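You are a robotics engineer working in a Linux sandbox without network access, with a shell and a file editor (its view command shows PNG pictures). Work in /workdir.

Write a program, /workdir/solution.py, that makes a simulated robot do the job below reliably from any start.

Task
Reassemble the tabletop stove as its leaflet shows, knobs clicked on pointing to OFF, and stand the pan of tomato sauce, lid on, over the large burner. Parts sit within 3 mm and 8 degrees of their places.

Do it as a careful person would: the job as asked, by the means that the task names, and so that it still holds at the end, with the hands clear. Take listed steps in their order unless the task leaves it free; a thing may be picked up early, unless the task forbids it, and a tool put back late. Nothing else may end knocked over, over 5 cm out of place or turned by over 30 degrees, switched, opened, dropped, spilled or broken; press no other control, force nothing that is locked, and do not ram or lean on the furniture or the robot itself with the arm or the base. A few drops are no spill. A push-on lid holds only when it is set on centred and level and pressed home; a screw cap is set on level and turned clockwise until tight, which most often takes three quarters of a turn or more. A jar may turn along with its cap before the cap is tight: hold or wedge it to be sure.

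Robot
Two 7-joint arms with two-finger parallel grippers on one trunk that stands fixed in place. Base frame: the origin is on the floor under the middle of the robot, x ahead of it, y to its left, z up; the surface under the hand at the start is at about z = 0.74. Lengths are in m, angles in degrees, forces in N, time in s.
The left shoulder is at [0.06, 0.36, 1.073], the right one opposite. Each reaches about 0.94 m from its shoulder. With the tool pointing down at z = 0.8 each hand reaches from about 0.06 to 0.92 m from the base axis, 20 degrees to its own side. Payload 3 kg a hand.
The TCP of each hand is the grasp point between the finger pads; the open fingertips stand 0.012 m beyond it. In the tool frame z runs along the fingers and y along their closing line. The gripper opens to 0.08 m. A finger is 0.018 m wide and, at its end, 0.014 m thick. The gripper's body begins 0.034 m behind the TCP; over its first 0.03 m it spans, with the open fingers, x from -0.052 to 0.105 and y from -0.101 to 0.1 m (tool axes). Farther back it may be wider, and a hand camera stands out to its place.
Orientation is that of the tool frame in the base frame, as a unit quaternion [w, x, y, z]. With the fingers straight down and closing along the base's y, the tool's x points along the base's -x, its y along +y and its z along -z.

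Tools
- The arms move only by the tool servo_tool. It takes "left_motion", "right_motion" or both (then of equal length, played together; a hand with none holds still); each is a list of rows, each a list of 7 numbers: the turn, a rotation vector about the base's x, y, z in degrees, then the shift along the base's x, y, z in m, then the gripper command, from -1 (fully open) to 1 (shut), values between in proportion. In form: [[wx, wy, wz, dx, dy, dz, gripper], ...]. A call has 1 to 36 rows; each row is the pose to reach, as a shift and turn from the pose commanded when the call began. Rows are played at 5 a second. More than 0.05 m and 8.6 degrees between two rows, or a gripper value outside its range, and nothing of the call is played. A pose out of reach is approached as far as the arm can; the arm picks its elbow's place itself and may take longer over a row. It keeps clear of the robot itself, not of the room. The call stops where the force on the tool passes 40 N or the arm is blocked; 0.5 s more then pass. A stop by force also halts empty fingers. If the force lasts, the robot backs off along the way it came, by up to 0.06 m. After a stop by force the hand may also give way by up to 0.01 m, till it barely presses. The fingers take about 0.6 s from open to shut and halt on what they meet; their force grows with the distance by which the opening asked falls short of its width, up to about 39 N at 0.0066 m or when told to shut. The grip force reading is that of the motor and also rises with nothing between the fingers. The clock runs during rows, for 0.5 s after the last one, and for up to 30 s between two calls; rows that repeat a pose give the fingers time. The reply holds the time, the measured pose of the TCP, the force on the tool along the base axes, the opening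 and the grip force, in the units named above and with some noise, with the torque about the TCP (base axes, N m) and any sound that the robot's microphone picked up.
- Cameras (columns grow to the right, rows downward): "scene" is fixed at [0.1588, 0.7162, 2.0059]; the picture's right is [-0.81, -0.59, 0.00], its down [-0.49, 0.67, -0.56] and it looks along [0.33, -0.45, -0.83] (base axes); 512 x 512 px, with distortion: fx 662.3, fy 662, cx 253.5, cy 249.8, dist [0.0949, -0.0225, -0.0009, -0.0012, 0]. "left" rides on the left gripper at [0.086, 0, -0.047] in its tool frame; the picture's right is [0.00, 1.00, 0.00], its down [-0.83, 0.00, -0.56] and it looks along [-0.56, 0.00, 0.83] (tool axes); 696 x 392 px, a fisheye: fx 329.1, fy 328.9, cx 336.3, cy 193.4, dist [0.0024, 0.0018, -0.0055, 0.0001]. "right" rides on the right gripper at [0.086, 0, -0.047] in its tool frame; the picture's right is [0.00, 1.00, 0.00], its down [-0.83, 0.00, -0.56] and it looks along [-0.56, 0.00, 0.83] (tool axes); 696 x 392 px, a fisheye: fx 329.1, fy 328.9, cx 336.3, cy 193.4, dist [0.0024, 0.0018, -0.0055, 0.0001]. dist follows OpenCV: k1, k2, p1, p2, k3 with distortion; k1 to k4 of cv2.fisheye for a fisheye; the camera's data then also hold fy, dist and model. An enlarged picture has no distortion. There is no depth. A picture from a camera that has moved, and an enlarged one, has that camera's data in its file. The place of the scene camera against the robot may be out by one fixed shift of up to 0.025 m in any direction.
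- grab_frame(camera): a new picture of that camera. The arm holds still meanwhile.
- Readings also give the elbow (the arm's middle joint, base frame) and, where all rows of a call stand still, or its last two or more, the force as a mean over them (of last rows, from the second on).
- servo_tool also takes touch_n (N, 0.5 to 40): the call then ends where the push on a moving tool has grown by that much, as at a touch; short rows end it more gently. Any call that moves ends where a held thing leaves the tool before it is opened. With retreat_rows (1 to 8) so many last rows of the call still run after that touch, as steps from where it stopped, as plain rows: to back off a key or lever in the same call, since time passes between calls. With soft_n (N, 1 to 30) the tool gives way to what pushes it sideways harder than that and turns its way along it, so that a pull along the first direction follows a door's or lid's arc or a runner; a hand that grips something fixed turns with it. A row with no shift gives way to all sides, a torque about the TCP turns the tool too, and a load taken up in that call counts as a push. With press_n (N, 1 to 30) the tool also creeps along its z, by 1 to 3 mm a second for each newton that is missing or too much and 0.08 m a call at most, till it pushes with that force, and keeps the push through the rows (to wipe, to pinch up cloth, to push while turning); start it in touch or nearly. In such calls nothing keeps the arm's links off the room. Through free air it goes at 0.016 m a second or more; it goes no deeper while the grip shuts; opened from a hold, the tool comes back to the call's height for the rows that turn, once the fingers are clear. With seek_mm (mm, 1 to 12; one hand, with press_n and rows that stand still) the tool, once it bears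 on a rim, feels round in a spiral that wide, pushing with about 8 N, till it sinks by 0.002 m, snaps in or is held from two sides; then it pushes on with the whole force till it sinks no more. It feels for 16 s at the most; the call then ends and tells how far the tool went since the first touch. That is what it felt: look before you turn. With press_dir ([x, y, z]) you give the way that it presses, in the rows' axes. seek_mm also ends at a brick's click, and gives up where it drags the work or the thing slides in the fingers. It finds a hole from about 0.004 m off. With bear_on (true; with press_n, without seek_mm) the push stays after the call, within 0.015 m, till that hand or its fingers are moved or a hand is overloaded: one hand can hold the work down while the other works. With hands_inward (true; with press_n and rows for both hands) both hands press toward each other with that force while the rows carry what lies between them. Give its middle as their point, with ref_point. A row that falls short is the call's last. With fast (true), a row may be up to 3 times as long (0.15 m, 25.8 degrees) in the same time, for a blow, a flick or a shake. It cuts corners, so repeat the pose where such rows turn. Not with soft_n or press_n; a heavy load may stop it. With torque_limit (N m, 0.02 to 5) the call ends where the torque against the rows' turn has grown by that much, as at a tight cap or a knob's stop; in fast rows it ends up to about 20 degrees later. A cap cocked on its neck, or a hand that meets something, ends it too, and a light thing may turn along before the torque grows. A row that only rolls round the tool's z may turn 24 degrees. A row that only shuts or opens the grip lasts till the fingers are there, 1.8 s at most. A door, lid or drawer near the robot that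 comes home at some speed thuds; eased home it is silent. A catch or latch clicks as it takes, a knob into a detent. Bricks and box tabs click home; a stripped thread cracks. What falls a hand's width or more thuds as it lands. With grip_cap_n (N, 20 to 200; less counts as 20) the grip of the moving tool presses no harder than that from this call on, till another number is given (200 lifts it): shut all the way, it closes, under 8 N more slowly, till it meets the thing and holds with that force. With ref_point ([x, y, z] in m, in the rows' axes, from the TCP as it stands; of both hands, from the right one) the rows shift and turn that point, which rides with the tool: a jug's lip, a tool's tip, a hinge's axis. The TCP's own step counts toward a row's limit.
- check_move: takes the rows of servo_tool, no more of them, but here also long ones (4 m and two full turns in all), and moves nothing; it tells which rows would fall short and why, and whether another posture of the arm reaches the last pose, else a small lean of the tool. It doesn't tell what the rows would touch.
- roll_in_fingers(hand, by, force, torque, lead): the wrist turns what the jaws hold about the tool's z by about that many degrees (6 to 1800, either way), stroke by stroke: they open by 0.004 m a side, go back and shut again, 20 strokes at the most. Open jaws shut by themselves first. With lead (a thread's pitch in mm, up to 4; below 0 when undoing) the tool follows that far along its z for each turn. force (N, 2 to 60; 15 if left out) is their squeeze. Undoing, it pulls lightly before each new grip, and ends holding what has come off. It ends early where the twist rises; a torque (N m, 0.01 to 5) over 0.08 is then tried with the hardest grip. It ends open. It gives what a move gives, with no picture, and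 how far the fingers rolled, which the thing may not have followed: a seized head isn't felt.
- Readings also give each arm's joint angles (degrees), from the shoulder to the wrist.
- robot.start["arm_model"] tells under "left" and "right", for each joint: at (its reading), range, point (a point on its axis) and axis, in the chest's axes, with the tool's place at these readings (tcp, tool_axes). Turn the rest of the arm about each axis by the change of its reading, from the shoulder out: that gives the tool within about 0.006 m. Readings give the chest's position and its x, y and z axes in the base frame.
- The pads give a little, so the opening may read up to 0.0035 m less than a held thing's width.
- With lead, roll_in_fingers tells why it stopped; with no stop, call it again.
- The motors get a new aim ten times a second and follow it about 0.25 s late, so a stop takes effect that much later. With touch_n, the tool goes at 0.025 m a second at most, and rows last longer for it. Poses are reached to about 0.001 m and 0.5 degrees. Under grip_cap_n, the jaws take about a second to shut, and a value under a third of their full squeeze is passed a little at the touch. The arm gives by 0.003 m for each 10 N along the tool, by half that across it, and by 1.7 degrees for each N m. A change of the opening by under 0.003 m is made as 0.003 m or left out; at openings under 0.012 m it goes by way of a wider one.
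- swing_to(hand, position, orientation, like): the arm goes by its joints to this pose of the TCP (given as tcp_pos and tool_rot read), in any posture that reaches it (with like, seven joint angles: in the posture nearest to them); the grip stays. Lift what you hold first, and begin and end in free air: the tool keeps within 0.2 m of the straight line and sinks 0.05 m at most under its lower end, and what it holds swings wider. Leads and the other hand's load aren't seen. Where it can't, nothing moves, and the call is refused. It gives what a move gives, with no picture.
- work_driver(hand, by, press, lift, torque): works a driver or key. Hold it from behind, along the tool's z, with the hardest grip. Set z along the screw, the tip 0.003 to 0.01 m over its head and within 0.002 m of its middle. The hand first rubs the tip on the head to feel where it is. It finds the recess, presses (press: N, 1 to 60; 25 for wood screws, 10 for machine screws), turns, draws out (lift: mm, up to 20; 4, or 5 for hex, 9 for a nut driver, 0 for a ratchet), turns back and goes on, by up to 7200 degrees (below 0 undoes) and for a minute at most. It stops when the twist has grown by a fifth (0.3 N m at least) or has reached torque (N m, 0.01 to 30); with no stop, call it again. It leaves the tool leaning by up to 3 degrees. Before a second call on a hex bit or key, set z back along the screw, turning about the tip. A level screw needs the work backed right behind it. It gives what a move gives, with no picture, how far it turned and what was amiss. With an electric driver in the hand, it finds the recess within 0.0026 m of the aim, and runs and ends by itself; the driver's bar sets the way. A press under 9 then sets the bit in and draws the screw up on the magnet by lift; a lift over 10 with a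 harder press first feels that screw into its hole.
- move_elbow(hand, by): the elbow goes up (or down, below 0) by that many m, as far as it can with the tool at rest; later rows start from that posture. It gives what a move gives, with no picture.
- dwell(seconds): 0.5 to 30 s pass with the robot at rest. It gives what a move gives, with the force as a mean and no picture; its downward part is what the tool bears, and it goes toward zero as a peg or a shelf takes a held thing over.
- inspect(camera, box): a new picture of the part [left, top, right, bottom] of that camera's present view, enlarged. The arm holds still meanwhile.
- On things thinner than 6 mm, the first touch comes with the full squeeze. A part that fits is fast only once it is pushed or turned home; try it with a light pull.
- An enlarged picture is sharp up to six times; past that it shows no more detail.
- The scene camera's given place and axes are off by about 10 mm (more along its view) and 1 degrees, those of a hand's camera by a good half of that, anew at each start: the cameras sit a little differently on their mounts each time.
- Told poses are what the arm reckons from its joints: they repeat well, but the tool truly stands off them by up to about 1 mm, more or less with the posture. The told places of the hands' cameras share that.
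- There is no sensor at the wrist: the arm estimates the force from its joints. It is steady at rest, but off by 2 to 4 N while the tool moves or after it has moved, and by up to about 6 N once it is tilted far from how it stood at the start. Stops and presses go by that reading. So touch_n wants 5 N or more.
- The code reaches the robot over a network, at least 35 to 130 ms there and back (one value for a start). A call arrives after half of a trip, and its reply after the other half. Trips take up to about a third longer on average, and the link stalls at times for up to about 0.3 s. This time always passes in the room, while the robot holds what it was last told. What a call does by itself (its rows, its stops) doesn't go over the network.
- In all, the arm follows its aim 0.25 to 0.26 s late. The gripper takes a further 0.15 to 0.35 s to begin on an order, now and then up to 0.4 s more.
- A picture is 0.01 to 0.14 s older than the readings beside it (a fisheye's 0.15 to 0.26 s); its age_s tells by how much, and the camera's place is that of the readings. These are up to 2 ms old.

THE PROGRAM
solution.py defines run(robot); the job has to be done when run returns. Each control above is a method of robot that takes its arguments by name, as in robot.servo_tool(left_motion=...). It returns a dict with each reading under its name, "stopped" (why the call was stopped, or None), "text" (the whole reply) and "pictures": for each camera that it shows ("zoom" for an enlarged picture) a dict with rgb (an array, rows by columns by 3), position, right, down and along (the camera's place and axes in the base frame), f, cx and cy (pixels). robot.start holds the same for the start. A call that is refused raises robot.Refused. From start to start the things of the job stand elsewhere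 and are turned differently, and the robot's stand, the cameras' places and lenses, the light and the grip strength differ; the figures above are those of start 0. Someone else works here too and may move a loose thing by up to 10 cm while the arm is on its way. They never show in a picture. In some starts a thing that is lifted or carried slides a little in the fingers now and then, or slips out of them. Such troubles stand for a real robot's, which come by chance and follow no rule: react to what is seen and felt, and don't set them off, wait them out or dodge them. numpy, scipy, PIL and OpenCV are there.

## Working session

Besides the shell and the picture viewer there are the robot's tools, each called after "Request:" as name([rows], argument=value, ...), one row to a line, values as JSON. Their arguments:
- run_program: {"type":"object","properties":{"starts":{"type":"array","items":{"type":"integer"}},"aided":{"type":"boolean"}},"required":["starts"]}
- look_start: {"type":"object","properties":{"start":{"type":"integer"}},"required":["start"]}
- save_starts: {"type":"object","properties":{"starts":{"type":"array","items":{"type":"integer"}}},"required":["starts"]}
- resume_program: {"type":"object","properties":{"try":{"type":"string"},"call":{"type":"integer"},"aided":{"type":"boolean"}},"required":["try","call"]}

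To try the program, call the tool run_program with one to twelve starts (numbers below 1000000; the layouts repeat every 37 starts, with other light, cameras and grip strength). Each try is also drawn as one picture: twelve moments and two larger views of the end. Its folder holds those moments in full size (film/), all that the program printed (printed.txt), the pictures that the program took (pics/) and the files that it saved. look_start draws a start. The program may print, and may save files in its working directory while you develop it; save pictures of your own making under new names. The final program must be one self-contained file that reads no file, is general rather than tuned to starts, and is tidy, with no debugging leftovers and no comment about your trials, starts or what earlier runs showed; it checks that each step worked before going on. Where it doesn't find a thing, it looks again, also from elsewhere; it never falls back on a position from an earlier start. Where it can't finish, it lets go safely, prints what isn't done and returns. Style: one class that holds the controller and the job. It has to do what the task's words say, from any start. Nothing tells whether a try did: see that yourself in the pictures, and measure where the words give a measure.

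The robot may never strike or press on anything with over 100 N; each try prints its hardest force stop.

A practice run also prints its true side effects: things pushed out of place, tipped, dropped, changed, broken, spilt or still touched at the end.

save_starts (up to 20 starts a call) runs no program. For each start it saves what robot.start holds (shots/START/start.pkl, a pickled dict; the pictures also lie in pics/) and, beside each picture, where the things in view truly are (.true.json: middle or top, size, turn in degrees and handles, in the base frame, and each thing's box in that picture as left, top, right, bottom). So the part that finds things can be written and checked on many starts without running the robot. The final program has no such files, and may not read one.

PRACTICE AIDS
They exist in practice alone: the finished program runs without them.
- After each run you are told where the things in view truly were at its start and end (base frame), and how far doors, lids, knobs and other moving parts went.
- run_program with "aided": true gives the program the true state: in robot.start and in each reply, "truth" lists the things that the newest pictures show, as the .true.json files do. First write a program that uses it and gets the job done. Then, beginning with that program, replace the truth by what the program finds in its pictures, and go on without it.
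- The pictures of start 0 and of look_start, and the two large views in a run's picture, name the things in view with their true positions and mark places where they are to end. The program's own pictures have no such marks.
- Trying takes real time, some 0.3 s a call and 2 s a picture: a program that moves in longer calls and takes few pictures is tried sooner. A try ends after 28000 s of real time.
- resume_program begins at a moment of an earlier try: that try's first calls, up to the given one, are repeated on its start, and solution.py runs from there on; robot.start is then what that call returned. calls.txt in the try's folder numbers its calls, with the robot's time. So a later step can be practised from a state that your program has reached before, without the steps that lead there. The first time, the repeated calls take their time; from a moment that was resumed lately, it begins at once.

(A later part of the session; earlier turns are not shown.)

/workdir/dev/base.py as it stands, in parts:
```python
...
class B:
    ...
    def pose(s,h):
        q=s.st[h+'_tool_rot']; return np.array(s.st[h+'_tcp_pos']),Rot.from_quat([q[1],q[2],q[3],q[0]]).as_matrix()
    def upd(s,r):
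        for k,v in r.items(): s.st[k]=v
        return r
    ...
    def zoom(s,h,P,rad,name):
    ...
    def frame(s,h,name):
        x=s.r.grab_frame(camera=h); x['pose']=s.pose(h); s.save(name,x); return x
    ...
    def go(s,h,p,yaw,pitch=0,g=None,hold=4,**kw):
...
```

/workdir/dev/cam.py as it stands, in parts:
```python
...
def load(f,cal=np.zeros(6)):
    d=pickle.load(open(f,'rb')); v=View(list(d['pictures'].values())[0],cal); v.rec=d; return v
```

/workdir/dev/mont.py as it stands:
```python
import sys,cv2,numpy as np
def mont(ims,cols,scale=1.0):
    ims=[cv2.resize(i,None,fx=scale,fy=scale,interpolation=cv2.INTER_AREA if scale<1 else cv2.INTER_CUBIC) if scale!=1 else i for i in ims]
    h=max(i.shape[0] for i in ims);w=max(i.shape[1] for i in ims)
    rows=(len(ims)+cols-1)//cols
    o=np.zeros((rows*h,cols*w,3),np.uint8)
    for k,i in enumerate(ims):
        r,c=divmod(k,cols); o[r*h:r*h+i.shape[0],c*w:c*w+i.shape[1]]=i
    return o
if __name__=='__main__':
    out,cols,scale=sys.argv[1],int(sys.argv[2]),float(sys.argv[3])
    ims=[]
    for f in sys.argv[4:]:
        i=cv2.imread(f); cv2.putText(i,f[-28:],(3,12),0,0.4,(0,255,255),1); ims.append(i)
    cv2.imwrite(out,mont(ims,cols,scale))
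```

```bash
cd /workdir; cat > dev/truth.py <<'E'
import json,glob,pickle,numpy as np
def truth(n):
    out={}
    for f in glob.glob(f'/workdir/shots/{n}/pics/*.true.json'):
        for t in json.load(open(f))['things']: out[(t['name'],tuple(t['centre']))]=t
    return list(out.values())
E
python3 - <<'E'
import sys; sys.path.insert(0,'/workdir/dev')
from truth import *
np.set_printoptions(suppress=True,precision=3,linewidth=200)
D=[]
for n in range(37):
    T=truth(n); p=[t for t in T if 'sauce' in t['name']][0]; a=np.radians(p['yaw']); u=np.array([np.cos(a),np.sin(a)])
    c=np.array(p['centre'][:2])-0.0545*u; g=c+0.103*u
    D.append(np.linalg.norm(g-[0.06,-0.36])); 
    if n<3: print(len(T),p)
print(np.sort(D))
import glob,pickle
from scipy.spatial.transform import Rotation as Rot
M=Rot.from_euler('xyz',[-34.25,0,90],degrees=True).as_matrix()
for h in ['right','left']:
  for f in sorted(glob.glob(f'/workdir/runs/005_start1/cal_{h}_*.pkl')):
    d=pickle.load(open(f,'rb')); p=list(d['pictures'].values())[0]; t,R=d['pose']
    Rc=np.array([p['right'],p['down'],p['along']]).T; Rt=Rc@M.T
    print(h,(np.array(p['position'])-t-Rt@[0.086,0,-0.047])*1000,Rot.from_matrix(R.T@Rt).as_rotvec(degrees=True),t,R[:,0])
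E
```

```text
16 {'name': 'small sauce pan', 'centre': [0.841, -0.489, 0.762], 'size': [0.251, 0.142, 0.045], 'yaw': -96.0, 'tilt': 0, 'foot_top_z': [0.74, 0.785], 'box': [-22, 233, 48, 299]}
16 {'name': 'small sauce pan', 'centre': [0.881, -0.492, 0.762], 'size': [0.251, 0.142, 0.045], 'yaw': -107.0, 'tilt': 0, 'foot_top_z': [0.74, 0.785], 'box': [-7, 221, 74, 288]}
16 {'name': 'small sauce pan', 'centre': [0.894, -0.491, 0.762], 'size': [0.251, 0.142, 0.045], 'yaw': -114.0, 'tilt': 0, 'foot_top_z': [0.74, 0.785], 'box': [-28, 234, 40, 298]}
[0.781 0.786 0.79  0.79  0.793 0.795 0.795 0.795 0.796 0.8   0.801 0.802 0.812 0.812 0.813 0.813 0.813 0.814 0.814 0.814 0.816 0.818 0.82  0.823 0.824 0.826 0.826 0.827 0.831 0.833 0.837 0.838 0.843
 0.848 0.85  0.852 0.865]
right [-0.578  0.357 -0.057] [-0.001 -0.028 -0.035] [ 0.532 -0.126  0.944] [-1.  0.  0.]
right [-0.683  0.77  -0.27 ] [-0.016 -0.02  -0.039] [ 0.479 -0.127  1.062] [-1.  0.  0.]
right [ 0.738  0.563 -0.359] [0.062 0.063 0.01 ] [ 0.534 -0.127  0.959] [0.925 0.165 0.342]
right [ 0.43   0.237 -0.458] [-0.044  0.153 -0.071] [ 0.585 -0.118  1.044] [ 0.985  0.171 -0.002]
right [-0.885  0.431  0.096] [-0.059 -0.099 -0.013] [ 0.548 -0.125  0.93 ] [-0.939 -0.003  0.343]
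right [-0.45   0.457 -0.463] [-0.007  0.014 -0.045] [ 0.474 -0.127  0.961] [-0.967  0.001 -0.256]
right [-0.076  0.982 -0.15 ] [-0.115  0.027 -0.029] [ 0.526 -0.113  0.971] [-0.644  0.765  0.   ]
right [ 0.112  1.053 -0.425] [-0.032  0.062 -0.003] [ 0.536 -0.11   0.971] [-0.086  0.996 -0.003]
right [-0.621 -0.204 -0.385] [ 0.108 -0.04  -0.005] [ 0.527 -0.14   0.972] [-0.645 -0.764 -0.002]
right [-0.196 -0.043 -0.286] [0.093 0.038 0.014] [ 0.54  -0.142  0.971] [ 0.178 -0.984  0.002]
right [ 0.299  0.312 -0.343] [0.016 0.052 0.03 ] [ 0.551 -0.134  0.971] [ 0.865 -0.502  0.002]
right [ 0.695  0.367 -0.55 ] [-0.049  0.135 -0.039] [ 0.541 -0.125  0.944] [ 0.985  0.171 -0.002]
left [0.752 1.464 1.583] [ 0.002 -0.06  -0.063] [ 0.532 -0.126  0.943] [-1.    -0.002 -0.   ]
left [0.686 1.508 1.353] [-0.078  0.012 -0.046] [ 0.479 -0.126  1.062] [-1.    -0.002 -0.002]
left [0.589 1.655 1.077] [-0.023  0.003  0.037] [ 0.548 -0.126  0.93 ] [-0.939  0.004  0.343]
left [0.526 1.477 1.24 ] [-0.091  0.073 -0.044] [ 0.474 -0.126  0.961] [-0.966 -0.004 -0.26 ]
left [0.158 1.5   1.217] [ 0.019 -0.013 -0.072] [ 0.527 -0.139  0.97 ] [-0.642 -0.767 -0.   ]
left [0.551 1.19  1.355] [-0.016  0.024 -0.02 ] [ 0.526 -0.113  0.971] [-0.641  0.768  0.004]
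left [0.177 1.182 0.864] [-0.085  0.027  0.023] [ 0.54  -0.11   0.971] [0.17  0.985 0.   ]
left [0.073 1.286 1.26 ] [ 0.054  0.146 -0.007] [ 0.551 -0.118  0.971] [0.868 0.497 0.001]
left [0.018 1.321 1.204] [ 0.035  0.106 -0.096] [ 0.541 -0.127  0.944] [ 0.986 -0.169  0.002]
left [0.097 1.544 0.978] [ 0.165  0.088 -0.055] [ 0.534 -0.124  0.959] [ 0.719 -0.608  0.337]
```

```bash
cd /workdir; python3 - <<'E'
import pickle,numpy as np
from scipy.spatial.transform import Rotation as Rot
np.set_printoptions(suppress=True,precision=3,linewidth=200)
M=Rot.from_euler('xyz',[-34.25,0,90],degrees=True).as_matrix()
for n in range(0,37,3):
  s=pickle.load(open(f'/workdir/shots/{n}/start.pkl','rb'))
  for h in ['left','right']:
    p=s['pictures'][h]; q=s[h+'_tool_rot']; R=Rot.from_quat([*q[1:],q[0]]).as_matrix(); R=np.array(s['arm_model'][h]['tool_axes']).T
    Rc=np.array([p['right'],p['down'],p['along']]).T
    print(n,h,(R.T@(np.array(p['position'])-s[h+'_tcp_pos']))*1000,Rot.from_matrix(R.T@Rc@M.T).as_rotvec(degrees=True),p['f'],p['cx'],p['cy'],p['dist'],p['rgb'].shape)
print({k:v for k,v in p.items() if k!='rgb'})
d=pickle.load(open('runs/007_start1/k4.pkl','rb')); print(d.keys(),{k:v for k,v in d['pictures']['zoom'].items() if k!='rgb'},d['text'])
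E
tail -32 runs/007_start1/printed.txt | cut -c1-330
```

```text
0 left [ 86.218  -0.97  -48.248] [0.061 0.007 0.053] 329.1 336.3 193.4 [ 0.002  0.002 -0.005  0.   ] (392, 696, 3)
0 right [ 85.891  -0.186 -47.217] [0.073 0.012 0.061] 329.1 336.3 193.4 [ 0.002  0.002 -0.005  0.   ] (392, 696, 3)
3 left [ 85.922   0.907 -48.087] [-0.038  0.013  0.028] 329.1 336.3 193.4 [ 0.002  0.002 -0.005  0.   ] (392, 696, 3)
3 right [ 85.867   0.316 -47.46 ] [-0.038  0.033  0.015] 329.1 336.3 193.4 [ 0.002  0.002 -0.005  0.   ] (392, 696, 3)
6 left [ 87.1    -0.065 -48.3  ] [0.065 0.166 0.075] 329.1 336.3 193.4 [ 0.002  0.002 -0.005  0.   ] (392, 696, 3)
6 right [ 86.072   0.092 -47.252] [0.042 0.187 0.074] 329.1 336.3 193.4 [ 0.002  0.002 -0.005  0.   ] (392, 696, 3)
9 left [ 85.902   1.019 -48.319] [0.029 0.061 0.039] 329.1 336.3 193.4 [ 0.002  0.002 -0.005  0.   ] (392, 696, 3)
9 right [ 85.928   0.22  -47.449] [0.035 0.082 0.036] 329.1 336.3 193.4 [ 0.002  0.002 -0.005  0.   ] (392, 696, 3)
12 left [ 86.7     0.214 -48.3  ] [-0.049  0.075  0.077] 329.1 336.3 193.4 [ 0.002  0.002 -0.005  0.   ] (392, 696, 3)
12 right [ 85.709  -0.313 -47.283] [-0.064  0.069  0.07 ] 329.1 336.3 193.4 [ 0.002  0.002 -0.005  0.   ] (392, 696, 3)
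15 left [ 84.767  -0.498 -48.381] [0.052 0.049 0.005] 329.1 336.3 193.4 [ 0.002  0.002 -0.005  0.   ] (392, 696, 3)
15 right [ 85.467  -0.173 -47.26 ] [ 0.037  0.017 -0.011] 329.1 336.3 193.4 [ 0.002  0.002 -0.005  0.   ] (392, 696, 3)
18 left [ 84.953   0.085 -48.107] [ 0.048 -0.021  0.006] 329.1 336.3 193.4 [ 0.002  0.002 -0.005  0.   ] (392, 696, 3)
18 right [ 85.79    0.333 -47.417] [ 0.035 -0.009  0.001] 329.1 336.3 193.4 [ 0.002  0.002 -0.005  0.   ] (392, 696, 3)
21 left [ 87.19    0.386 -48.217] [-0.003  0.045 -0.056] 329.1 336.3 193.4 [ 0.002  0.002 -0.005  0.   ] (392, 696, 3)
21 right [ 85.905  -0.074 -47.291] [ 0.006  0.044 -0.068] 329.1 336.3 193.4 [ 0.002  0.002 -0.005  0.   ] (392, 696, 3)
24 left [ 85.309  -1.044 -48.083] [-0.063  0.084 -0.017] 329.1 336.3 193.4 [ 0.002  0.002 -0.005  0.   ] (392, 696, 3)
24 right [ 85.514  -0.201 -47.474] [-0.066  0.082 -0.001] 329.1 336.3 193.4 [ 0.002  0.002 -0.005  0.   ] (392, 696, 3)
27 left [ 84.068  -0.048 -48.391] [-0.075  0.071  0.024] 329.1 336.3 193.4 [ 0.002  0.002 -0.005  0.   ] (392, 696, 3)
27 right [ 85.262   0.096 -47.368] [-0.068  0.07   0.019] 329.1 336.3 193.4 [ 0.002  0.002 -0.005  0.   ] (392, 696, 3)
30 left [ 84.981   0.488 -47.834] [ 0.023  0.003 -0.028] 329.1 336.3 193.4 [ 0.002  0.002 -0.005  0.   ] (392, 696, 3)
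30 right [ 85.548   0.314 -47.315] [-0.002  0.005 -0.031] 329.1 336.3 193.4 [ 0.002  0.002 -0.005  0.   ] (392, 696, 3)
33 left [ 84.747  -0.526 -48.093] [ 0.041  0.056 -0.082] 329.1 336.3 193.4 [ 0.002  0.002 -0.005  0.   ] (392, 696, 3)
33 right [ 85.386   0.143 -47.426] [ 0.058  0.038 -0.09 ] 329.1 336.3 193.4 [ 0.002  0.002 -0.005  0.   ] (392, 696, 3)
36 left [ 84.8    -0.135 -48.   ] [-0.007  0.047  0.018] 329.1 336.3 193.4 [ 0.002  0.002 -0.005  0.   ] (392, 696, 3)
36 right [ 86.086   0.114 -46.926] [-0.016  0.04   0.025] 329.1 336.3 193.4 [ 0.002  0.002 -0.005  0.   ] (392, 696, 3)
{'position': array([ 0.418, -0.138,  1.131]), 'right': array([0.   , 1.   , 0.001]), 'down': array([ 0.827, -0.001,  0.562]), 'along': array([ 0.562,  0.   , -0.827]), 'f': 329.1, 'cx': 336.3, 'cy': 193.4, 'fy': 328.9, 'dist': array([ 0.002,  0.002, -0.005,  0.   ]), 'model': 'fisheye', 'age_s': 0.171}
dict_keys(['stopped', 'text', '2.47 times; it has an f, cx and cy of its own', 'pictures', 'pose']) {'position': array([ 0.427, -0.272,  0.886]), 'right': array([-0.005,  1.   , -0.001]), 'down': array([0.824, 0.005, 0.567]), 'along': array([ 0.567,  0.002, -0.824]), 'f': 814.3, 'cx': 348.8, 'cy': 86.4, 'age_s': 0.2} 2.47 times; it has an f, cx and cy of its own
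rel [ 0.  0. -3.] None {'touch_n': 25} -> [ 0.1 -0.1 -0.2] [ 0.5142 -0.2721  0.8185] [0.002, -0.003, 1.0, -0.002] F [-4.4, -0.7, 13.2] gap 0.0112 28.3 t 1.2 {}
rel [ 0.  0. -3.] None {'touch_n': 25} -> [-0.5 -0.2 -0.9] [ 0.5137 -0.2723  0.8176] [0.004, -0.002, 1.0, -0.002] F [-6.1, -3.7, 19.1] gap 0.0112 27.7 t 1.1 {'heard': 'snap'}
rel [ 0.  0. -3.] None {'touch_n': 25} -> [0. 0. 0.] [ 0.5137 -0.2723  0.8176] [0.004, -0.002, 1.0, -0.001] F [-11.6, -3.7, 27.0] gap 0.0112 27.4 t 1.2 {}
time_s: 38.9
left_tcp_pos: [0.3989, 0.5005, 1.0501]
left_tool_rot: [0.0, 0.001, 1.0, 0.0]
left_contact_force: [-0.7, 2.0, 0.3]
left_mean force: [-0.75, 1.85, 0.23]
left_moment: [-0.18, -0.11, -0.06]
left_finger_gap: 0.08
left_grip_force: 0.2
left_joint angles: [-5.6, -32.0, -16.1, 152.1, -9.9, 59.4, -14.4]
left_elbow: [-0.0421, 0.373, 1.3829]
right_tcp_pos: [0.5137, -0.2723, 0.8176]
right_tool_rot: [0.004, -0.002, 1.0, -0.001]
right_contact_force: [-11.6, -3.7, 27.0]
right_mean force: [-11.44, -3.72, 26.93]
right_moment: [0.04, 0.07, 0.31]
right_finger_gap: 0.0112
right_grip_force: 27.4
right_joint angles: [10.9, 15.4, 0.0, 144.4, -0.6, 19.8, 11.2]
right_elbow: [0.2211, -0.329, 1.3559]
right joints allow a turn about the tool's z of: [150.0, -260.0]
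chest position: [-0.0008, -0.0, 1.073]
chest axes: [[1.0, 0.0, 0.0007], [0.0, 1.0, -0.0001], [-0.0007, 0.0001, 1.0]]
rel [0 0 0] None {} -> [-0.1  0.   0. ] [ 0.5136 -0.2723  0.8176] [0.004, -0.002, 1.0, -0.001] F [-11.4, -3.7, 26.8] gap 0.0112 28.0 t 1.1 {}
rel [0 0 0] 0.025 {} -> [0. 0. 0.] [ 0.5136 -0.2723  0.8176] [0.004, -0.002, 1.0, -0.001] F [-0.1, 0.7, 0.9] gap 0.0252 0.0 t 2.0 {}
rel [ 0.  0. 40.] None {} -> [ 0.6  0.4 30.1] [ 0.5142 -0.2719  0.8477] [0.004, -0.002, 1.0, -0.001] F [-0.8, 0.7, -1.1] gap 0.0252 0.0 t 1.4 {}
rel [  0.   0. -25.] None {'touch_n': 6} -> [  0.1  -0.1 -17.7] [ 0.4199 -0.1998  0.7522] [-0.001, -0.002, 1.0, 0.0] F [-1.1, 1.1, 0.6] gap 0.0 0.1 t 1.6 {'stopped': 'stopped in row 6 (right hand): the force on the tool passed its limit at 40 N (the readings are from after the stop); the commanded pose is now the measured one', 
rel [0 0 0] None {} -> [ 0.  -0.1 -0.2] [ 0.4199 -0.1999  0.752 ] [0.0, -0.002, 1.0, 0.0] F [-1.2, 1.0, 0.4] gap 0.0 0.0 t 1.1 {'stops so far': '1, the hardest at 40 N'}
rel [ 0.  0. 30.] None {} -> [-0.3 -0.1 30.2] [ 0.4196 -0.2     0.7822] [0.0, -0.002, 1.0, 0.0] F [-1.8, 1.1, -0.2] gap 0.0 0.1 t 1.2 {'stops so far': '1, the hardest at 40 N'}
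done
```

```bash
cd /workdir; python3 - <<'E'
import sys; sys.path.insert(0,'/workdir/dev')
from truth import *
np.set_printoptions(suppress=True,precision=4,linewidth=200)
for n in range(37):
    T=truth(n); p=[t for t in T if 'sauce' in t['name']][0]; a=np.radians(p['yaw']); u=np.array([np.cos(a),np.sin(a)])
    c=np.array(p['centre'][:2])-0.0545*u; g=c+0.103*u
    if np.linalg.norm(g-[0.06,-0.36])<0.795: print(n,c,g,p['yaw'],[(t['name'],t['centre'],t['yaw']) for t in T if t['name'] in('pan lid','tabletop stove','pan stand')])
E
```

```text
3 [ 0.826  -0.4565] [ 0.8242 -0.5595] -91.0 [('tabletop stove', [0.624, -0.117, 0.779], -86.0), ('pan stand', [0.575, 0.208, 0.766], -84.0), ('pan stand', [0.744, 0.227, 0.766], -90.0), ('pan stand', [0.58, 0.381, 0.766], -58.0), ('pan lid', [0.673, -0.45, 0.759], -92.0)]
17 [ 0.8376 -0.4679] [ 0.8251 -0.5701] -97.0 [('tabletop stove', [0.593, -0.126, 0.779], -89.0), ('pan stand', [0.538, 0.193, 0.766], -111.0), ('pan stand', [0.797, 0.2, 0.766], -115.0), ('pan stand', [0.592, 0.395, 0.766], -107.0), ('pan lid', [0.677, -0.45, 0.759], -90.0)]
18 [ 0.822  -0.4505] [ 0.822  -0.5535] -90.0 [('tabletop stove', [0.6, -0.106, 0.779], -84.0), ('pan stand', [0.556, 0.218, 0.766], -86.0), ('pan stand', [0.716, 0.216, 0.766], -85.0), ('pan stand', [0.506, 0.376, 0.766], -89.0), ('pan lid', [0.677, -0.45, 0.759], -90.0)]
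27 [ 0.818  -0.4525] [ 0.8162 -0.5555] -91.0 [('tabletop stove', [0.594, -0.126, 0.779], -84.0), ('pan stand', [0.61, 0.198, 0.766], -86.0), ('pan stand', [0.834, 0.199, 0.766], -82.0), ('pan stand', [0.591, 0.401, 0.766], -74.0), ('pan lid', [0.677, -0.45, 0.759], -90.0)]
30 [ 0.827  -0.4525] [ 0.8252 -0.5555] -91.0 [('tabletop stove', [0.602, -0.093, 0.779], -91.0), ('pan stand', [0.525, 0.218, 0.766], -100.0), ('pan stand', [0.79, 0.207, 0.766], -91.0), ('pan stand', [0.509, 0.398, 0.766], -84.0), ('pan lid', [0.672, -0.474, 0.759], -91.0)]
```

```bash
cd /workdir; cp dev/base.py solution.py; cat >> solution.py <<'E'
def run(robot):
    b=B(robot); h='right'; b.verbose=1
    def tr(r,names=('small sauce pan',)):
        for t in r.get('truth',[]):
            if t['name'] in names: print('   ',t['name'],t['centre'],t['yaw'],'tilt',t['tilt'],t['foot_top_z'])
    def look(n):
        r=b.frame(h,n); tr(r)
    b.go('left',[0.4,0.5,1.05],0)
    G=np.array([0.8162,-0.5535,0.774])
    b.go(h,[0.7,-0.5,0.95],-91); b.go(h,G+[0,0,0.08],-91,g=0); look('p0'); b.go(h,G,-91); look('p1')
    print(robot.dwell(seconds=1)['right_mean force'])
    b.go(h,G,-91,g=1); look('p2')
    for dz in (0.004,0.008,0.012,0.02,0.03):
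        r=b.go(h,G+[0,0,dz],-91); print(r['right_moment'],r.get('right_mean force')); look(f'p3_{int(dz*1000)}')
    r=robot.dwell(seconds=5); print(r['right_mean force'],r['right_moment']); look('p4')
    def slow(p,yaw,n):
        p0=b.pose(h)[0]; y0=b.ang[h][0]; R0=b.pose(h)[1]; rows=[]
        for k in range(1,n+1):
            s=0.5-0.5*np.cos(np.pi*k/n)
            rows.append([0,0,float((yaw-y0)*s),*[float(x) for x in (np.array(p)-p0)*s],1])
        r=b.upd(robot.servo_tool(right_motion=rows)); b.ang[h]=np.array([yaw,0.]); print('slow',r['right_tcp_pos'],r['right_tool_rot'],r['right_joint angles'],r['right_contact_force'],r['right_moment'],r['stopped'],r.get('heard'))
    slow(G+[0,0,0.14],-91,12); look('p5')
    slow([0.62,-0.35,0.914],10,30); look('p6')
    slow([0.36,-0.35,0.914],110,30); look('p7')
    b.go('left',[0.4,0.05,0.85],-90); b.zoom('left',[0.39,-0.42,0.9],0.15,'side')
    slow([0.40,-0.2,0.914],110,10); b.zoom('left',[0.42,-0.27,0.9],0.15,'side2'); look('p8')
    slow([0.40,-0.2,0.79],110,16); look('p9')
    for z in (0.785,0.78,0.777,0.774):
        slow([0.40,-0.2,z],110,3)
    look('p10'); b.go(h,[0.40,-0.2,0.774],110,g=0); look('p11'); b.go(h,[0.40,-0.2,0.9],110)
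    print('done')
E
```

```text
(no output)
```

Request:
run_program(starts=[27], aided=true)

```text
start 27: the program ran to its end; ended at 63 s after 42 calls; force stops 0; side effects: none; picture: runs/008_start27/film.png
truly, at the start (base frame, m): tabletop stove middle [0.594, -0.126, 0.779], turned -84.0 degrees; mixer tube middle [0.8, 0.097, 0.755], turned -54.0 degrees; large burner crown middle [0.723, 0.339, 0.749], turned -82.0 degrees; large flame cap middle [0.773, -0.135, 0.745], turned -95.0 degrees; pan stand middle [0.61, 0.198, 0.766], turned -86.0 degrees; mixer tube middle [0.781, 0.055, 0.755], turned -64.0 degrees; medium burner crown middle [0.925, 0.33, 0.749], turned -159.0 degrees; medium flame cap middle [0.768, -0.226, 0.745], turned -89.0 degrees; pan stand middle [0.834, 0.199, 0.766], turned -82.0 degrees; mixer tube middle [0.807, 0.005, 0.755], turned -98.0 degrees; small burner crown middle [0.824, 0.358, 0.749], turned -43.0 degrees; small flame cap middle [0.819, -0.313, 0.745], turned -85.0 degrees; pan stand middle [0.591, 0.401, 0.766], turned -74.0 degrees; small sauce pan middle [0.817, -0.507, 0.763], turned -91.0 degrees; pan lid middle [0.677, -0.45, 0.759], turned -90.0 degrees; control knob middle [0.533, -0.393, 0.752], turned -72.0 degrees
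truly, at the end (base frame, m): tabletop stove middle [0.594, -0.126, 0.779], turned -84.0 degrees; mixer tube middle [0.8, 0.097, 0.755], turned -54.0 degrees; large burner crown middle [0.723, 0.339, 0.749], turned -82.0 degrees; large flame cap middle [0.773, -0.135, 0.745], turned -95.0 degrees; pan stand middle [0.61, 0.198, 0.766], turned -86.0 degrees; mixer tube middle [0.781, 0.055, 0.755], turned -64.0 degrees; medium burner crown middle [0.925, 0.33, 0.749], turned -159.0 degrees; medium flame cap middle [0.768, -0.226, 0.745], turned -89.0 degrees; pan stand middle [0.834, 0.199, 0.766], turned -82.0 degrees; mixer tube middle [0.807, 0.005, 0.755], turned -98.0 degrees; small burner crown middle [0.824, 0.358, 0.749], turned -43.0 degrees; small flame cap middle [0.819, -0.313, 0.745], turned -85.0 degrees; pan stand middle [0.591, 0.401, 0.766], turned -74.0 degrees; small sauce pan middle [0.416, -0.245, 0.762], turned 110.0 degrees; pan lid middle [0.676, -0.45, 0.759], turned -90.0 degrees; control knob middle [0.533, -0.393, 0.752], turned -72.0 degrees
, -12.5, 56.5, 11.0, 69.1, 72.0] [-0.2, 0.2, -5.7] [-0.28, 0.07, -0.12] None None
    small sauce pan [0.816, -0.523, 0.876] -90.0 tilt 35 [0.785, 0.967]
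slow [0.6207, -0.3502, 0.915] [0.0, -0.088, 0.996, 0.0] [-4.3, 14.5, 5.4, 124.6, -2.0, 40.9, -7.6] [1.0, 1.3, -5.6] [0.07, -0.2, -0.14] None None
    small sauce pan [0.59, -0.355, 0.877] 10.0 tilt 35 [0.786, 0.967]
slow [0.3593, -0.3495, 0.9138] [0.001, 0.82, -0.572, 0.002] [1.0, -27.7, 1.4, 173.3, 0.7, 34.3, -108.5] [0.7, 0.4, -6.5] [0.36, 0.15, -0.17] None None
    small sauce pan [0.37, -0.379, 0.876] 110.0 tilt 35 [0.786, 0.966]
left go [0.4  0.05 0.85] -90 0 err [0.3 0.  0.1] [36.0, 9.8, 5.9, 145.3, -2.1, 24.8, -46.2] F [-1.4, 2.1, 0.0] gap 0.0799 0.0 None
refused side [np.float64(240.39497116118085), np.float64(425.86114756074744), np.float64(417.84165084890174), 392] 425 is not a number from 0 to 392
slow [0.4002, -0.1994, 0.914] [0.001, 0.82, -0.572, 0.001] [11.9, -13.0, 14.5, 159.8, 5.5, 32.9, -88.7] [0.7, 0.4, -5.1] [0.32, 0.39, -0.08] None None
refused side2 [np.float64(233.9059034246354), np.float64(393.54218570462365), np.float64(476.69745114300724), 392] 393 is not a number from 0 to 392
    small sauce pan [0.411, -0.229, 0.876] 110.0 tilt 35 [0.786, 0.966]
slow [0.3995, -0.2004, 0.7919] [0.006, 0.82, -0.573, 0.009] [13.5, 12.1, 8.2, 158.6, -17.2, 9.9, -71.6] [-0.6, 1.0, -0.1] [-0.06, 0.09, 0.01] None None
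    small sauce pan [0.415, -0.244, 0.774] 110.0 tilt 6 [0.739, 0.809]
slow [0.3999, -0.2, 0.7853] [0.006, 0.819, -0.574, 0.009] [15.1, 13.7, 6.4, 158.1, -18.7, 8.8, -70.1] [-1.7, 1.2, -0.4] [-0.2, 0.13, -0.23] None None
slow [0.4002, -0.2002, 0.7796] [0.007, 0.818, -0.575, 0.009] [15.9, 14.9, 5.4, 157.7, -19.4, 8.1, -69.4] [-2.7, -0.2, -0.8] [-0.4, -0.04, -0.41] None None
slow [0.3999, -0.1997, 0.7769] [0.006, 0.819, -0.574, 0.009] [16.5, 15.5, 4.7, 157.6, -19.9, 7.5, -69.1] [-1.8, 0.7, 0.0] [-0.29, -0.02, -0.18] None None
slow [0.4001, -0.1999, 0.7758] [0.006, 0.819, -0.574, 0.008] [16.2, 15.7, 5.0, 157.6, -19.8, 7.2, -69.3] [-2.3, -0.6, 5.7] [-0.23, 0.11, -0.16] None None
    small sauce pan [0.416, -0.245, 0.762] 110.0 tilt 0 [0.74, 0.785]
right go [ 0.4   -0.2    0.774] 110 0 err [ 0.4 -0.2 -3.5] [11.5, 17.1, 8.9, 157.5, -17.7, 5.8, -72.9] F [0.1, -0.2, -1.7] gap 0.04 0.1 None
    small sauce pan [0.416, -0.245, 0.762] 110.0 tilt 0 [0.74, 0.785]
right go [ 0.4 -0.2  0.9] 110 0 err [-0.5  0.   0.3] [3.9, -11.2, 23.1, 160.4, 9.0, 30.1, -91.1] F [0.2, 0.8, -0.6] gap 0.04 0.0 None
done
```

```bash
cd /workdir; cut -c1-260 runs/008_start27/printed.txt | head -32; d=runs/008_start27; python3 dev/mont.py view/a.png 2 1 $d/p1_right.png $d/p2_right.png $d/p3_30_right.png $d/p6_right.png
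```

```text
left go [0.4  0.5  1.05] 0 0 err [ 0.2  0.3 -0.3] [-5.3, -31.9, -16.4, 152.0, -9.9, 59.3, -14.1] F [0.5, -0.2, 0.1] gap 0.0799 0.1 None
right go [ 0.7  -0.5   0.95] -91 0 err [ 0.1  0.2 -0.1] [0.7, 26.4, -14.6, 101.3, 8.1, 53.4, 73.3] F [-0.2, 0.8, -0.6] gap 0.0799 0.2 None
right go [ 0.8162 -0.5535  0.854 ] -91 0 err [-0.7 -0.1 -0.3] [-7.3, 59.5, -12.2, 58.7, 11.7, 62.7, 72.3] F [0.0, 1.2, -0.9] gap 0.04 0.0 None
    small sauce pan [0.817, -0.507, 0.763] -91.0 tilt 0 [0.74, 0.786]
right go [ 0.8162 -0.5535  0.774 ] -91 0 err [0.1 0.3 0.7] [-8.1, 68.4, -11.3, 54.1, 12.2, 58.6, 72.0] F [0.2, 0.2, -1.5] gap 0.04 0.1 None
    small sauce pan [0.817, -0.507, 0.763] -91.0 tilt 0 [0.74, 0.786]
[0.24, 0.09, -1.61]
right go [ 0.8162 -0.5535  0.774 ] -91 0 err [1.  0.1 0.6] [-8.2, 68.7, -11.3, 53.6, 12.2, 58.7, 72.3] F [-2.1, 0.7, 2.1] gap 0.02 32.9 None
    small sauce pan [0.818, -0.507, 0.762] -91.0 tilt 0 [0.74, 0.785]
right go [ 0.8162 -0.5535  0.778 ] -91 0 err [-0.4 -0.7 -2.9] [-8.1, 68.1, -11.4, 54.7, 12.3, 58.1, 72.2] F [0.3, 0.2, -5.6] gap 0.02 32.5 None
[-0.11, 0.23, 0.15] [0.79, 0.24, -4.96]
    small sauce pan [0.817, -0.508, 0.763] -91.0 tilt 0 [0.74, 0.786]
right go [ 0.8162 -0.5535  0.782 ] -91 0 err [0.  0.4 0.7] [-8.1, 67.4, -11.3, 54.7, 12.3, 59.1, 72.2] F [1.1, 0.1, -4.1] gap 0.02 33.2 None
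[-0.17, 0.2, -0.14] [0.84, 0.36, -4.39]
    small sauce pan [0.817, -0.507, 0.768] -91.0 tilt 3 [0.739, 0.797]
right go [ 0.8162 -0.5535  0.786 ] -91 0 err [ 0.1  0.1 -0.1] [-8.0, 66.9, -11.4, 55.2, 12.2, 59.0, 72.1] F [-0.5, 0.5, -4.4] gap 0.02 32.8 None
[-0.24, -0.01, -0.08] [-0.26, 0.74, -4.25]
    small sauce pan [0.817, -0.508, 0.77] -91.0 tilt 4 [0.739, 0.802]
right go [ 0.8162 -0.5535  0.794 ] -91 0 err [ 0.  -0.2  0.7] [-8.0, 65.6, -11.3, 56.4, 12.4, 58.7, 71.9] F [0.2, 0.3, -3.8] gap 0.02 33.3 None
[-0.17, -0.02, -0.01] [0.27, 0.42, -4.15]
    small sauce pan [0.817, -0.509, 0.776] -91.0 tilt 7 [0.738, 0.815]
right go [ 0.8162 -0.5535  0.804 ] -91 0 err [-0.1 -0.1  0.4] [-7.9, 64.9, -11.6, 56.2, 12.0, 60.1, 71.8] F [-0.6, 1.2, -4.8] gap 0.02 33.1 None
[-0.22, 0.14, -0.12] [-0.57, 1.19, -4.74]
    small sauce pan [0.816, -0.51, 0.783] -91.0 tilt 11 [0.737, 0.829]
[-0.63, 1.29, -4.53] [-0.17, 0.13, -0.12]
    small sauce pan [0.816, -0.51, 0.783] -91.0 tilt 11 [0.738, 0.829]
slow [0.816, -0.5538, 0.9137] [-0.003, 0.711, 0.703, -0.001] [-7.4, 55.7, -12.5, 56.5, 11.0, 69.1, 72.0] [-0.2, 0.2, -5.7] [-0.28, 0.07, -0.12] None None
    small sauce pan [0.816, -0.523, 0.876] -90.0 tilt 35 [0.785, 0.967]
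slow [0.6207, -0.3502, 0.915] [0.0, -0.088, 0.996, 0.0] [-4.3, 14.5, 5.4, 124.6, -2.0, 40.9, -7.6] [1.0, 1.3, -5.6] [0.07, -0.2, -0.14] None None
    small sauce pan [0.59, -0.355, 0.877] 10.0 tilt 35 [0.786, 0.967]
slow [0.3593, -0.3495, 0.9138] [0.001, 0.82, -0.572, 0.002] [1.0, -27.7, 1.4, 173.3, 0.7, 34.3, -108.5] [0.7, 0.4, -6.5] [0.36, 0.15, -0.17] None None
    small sauce pan [0.37, -0.379, 0.876] 110.0 tilt 35 [0.786, 0.966]
```

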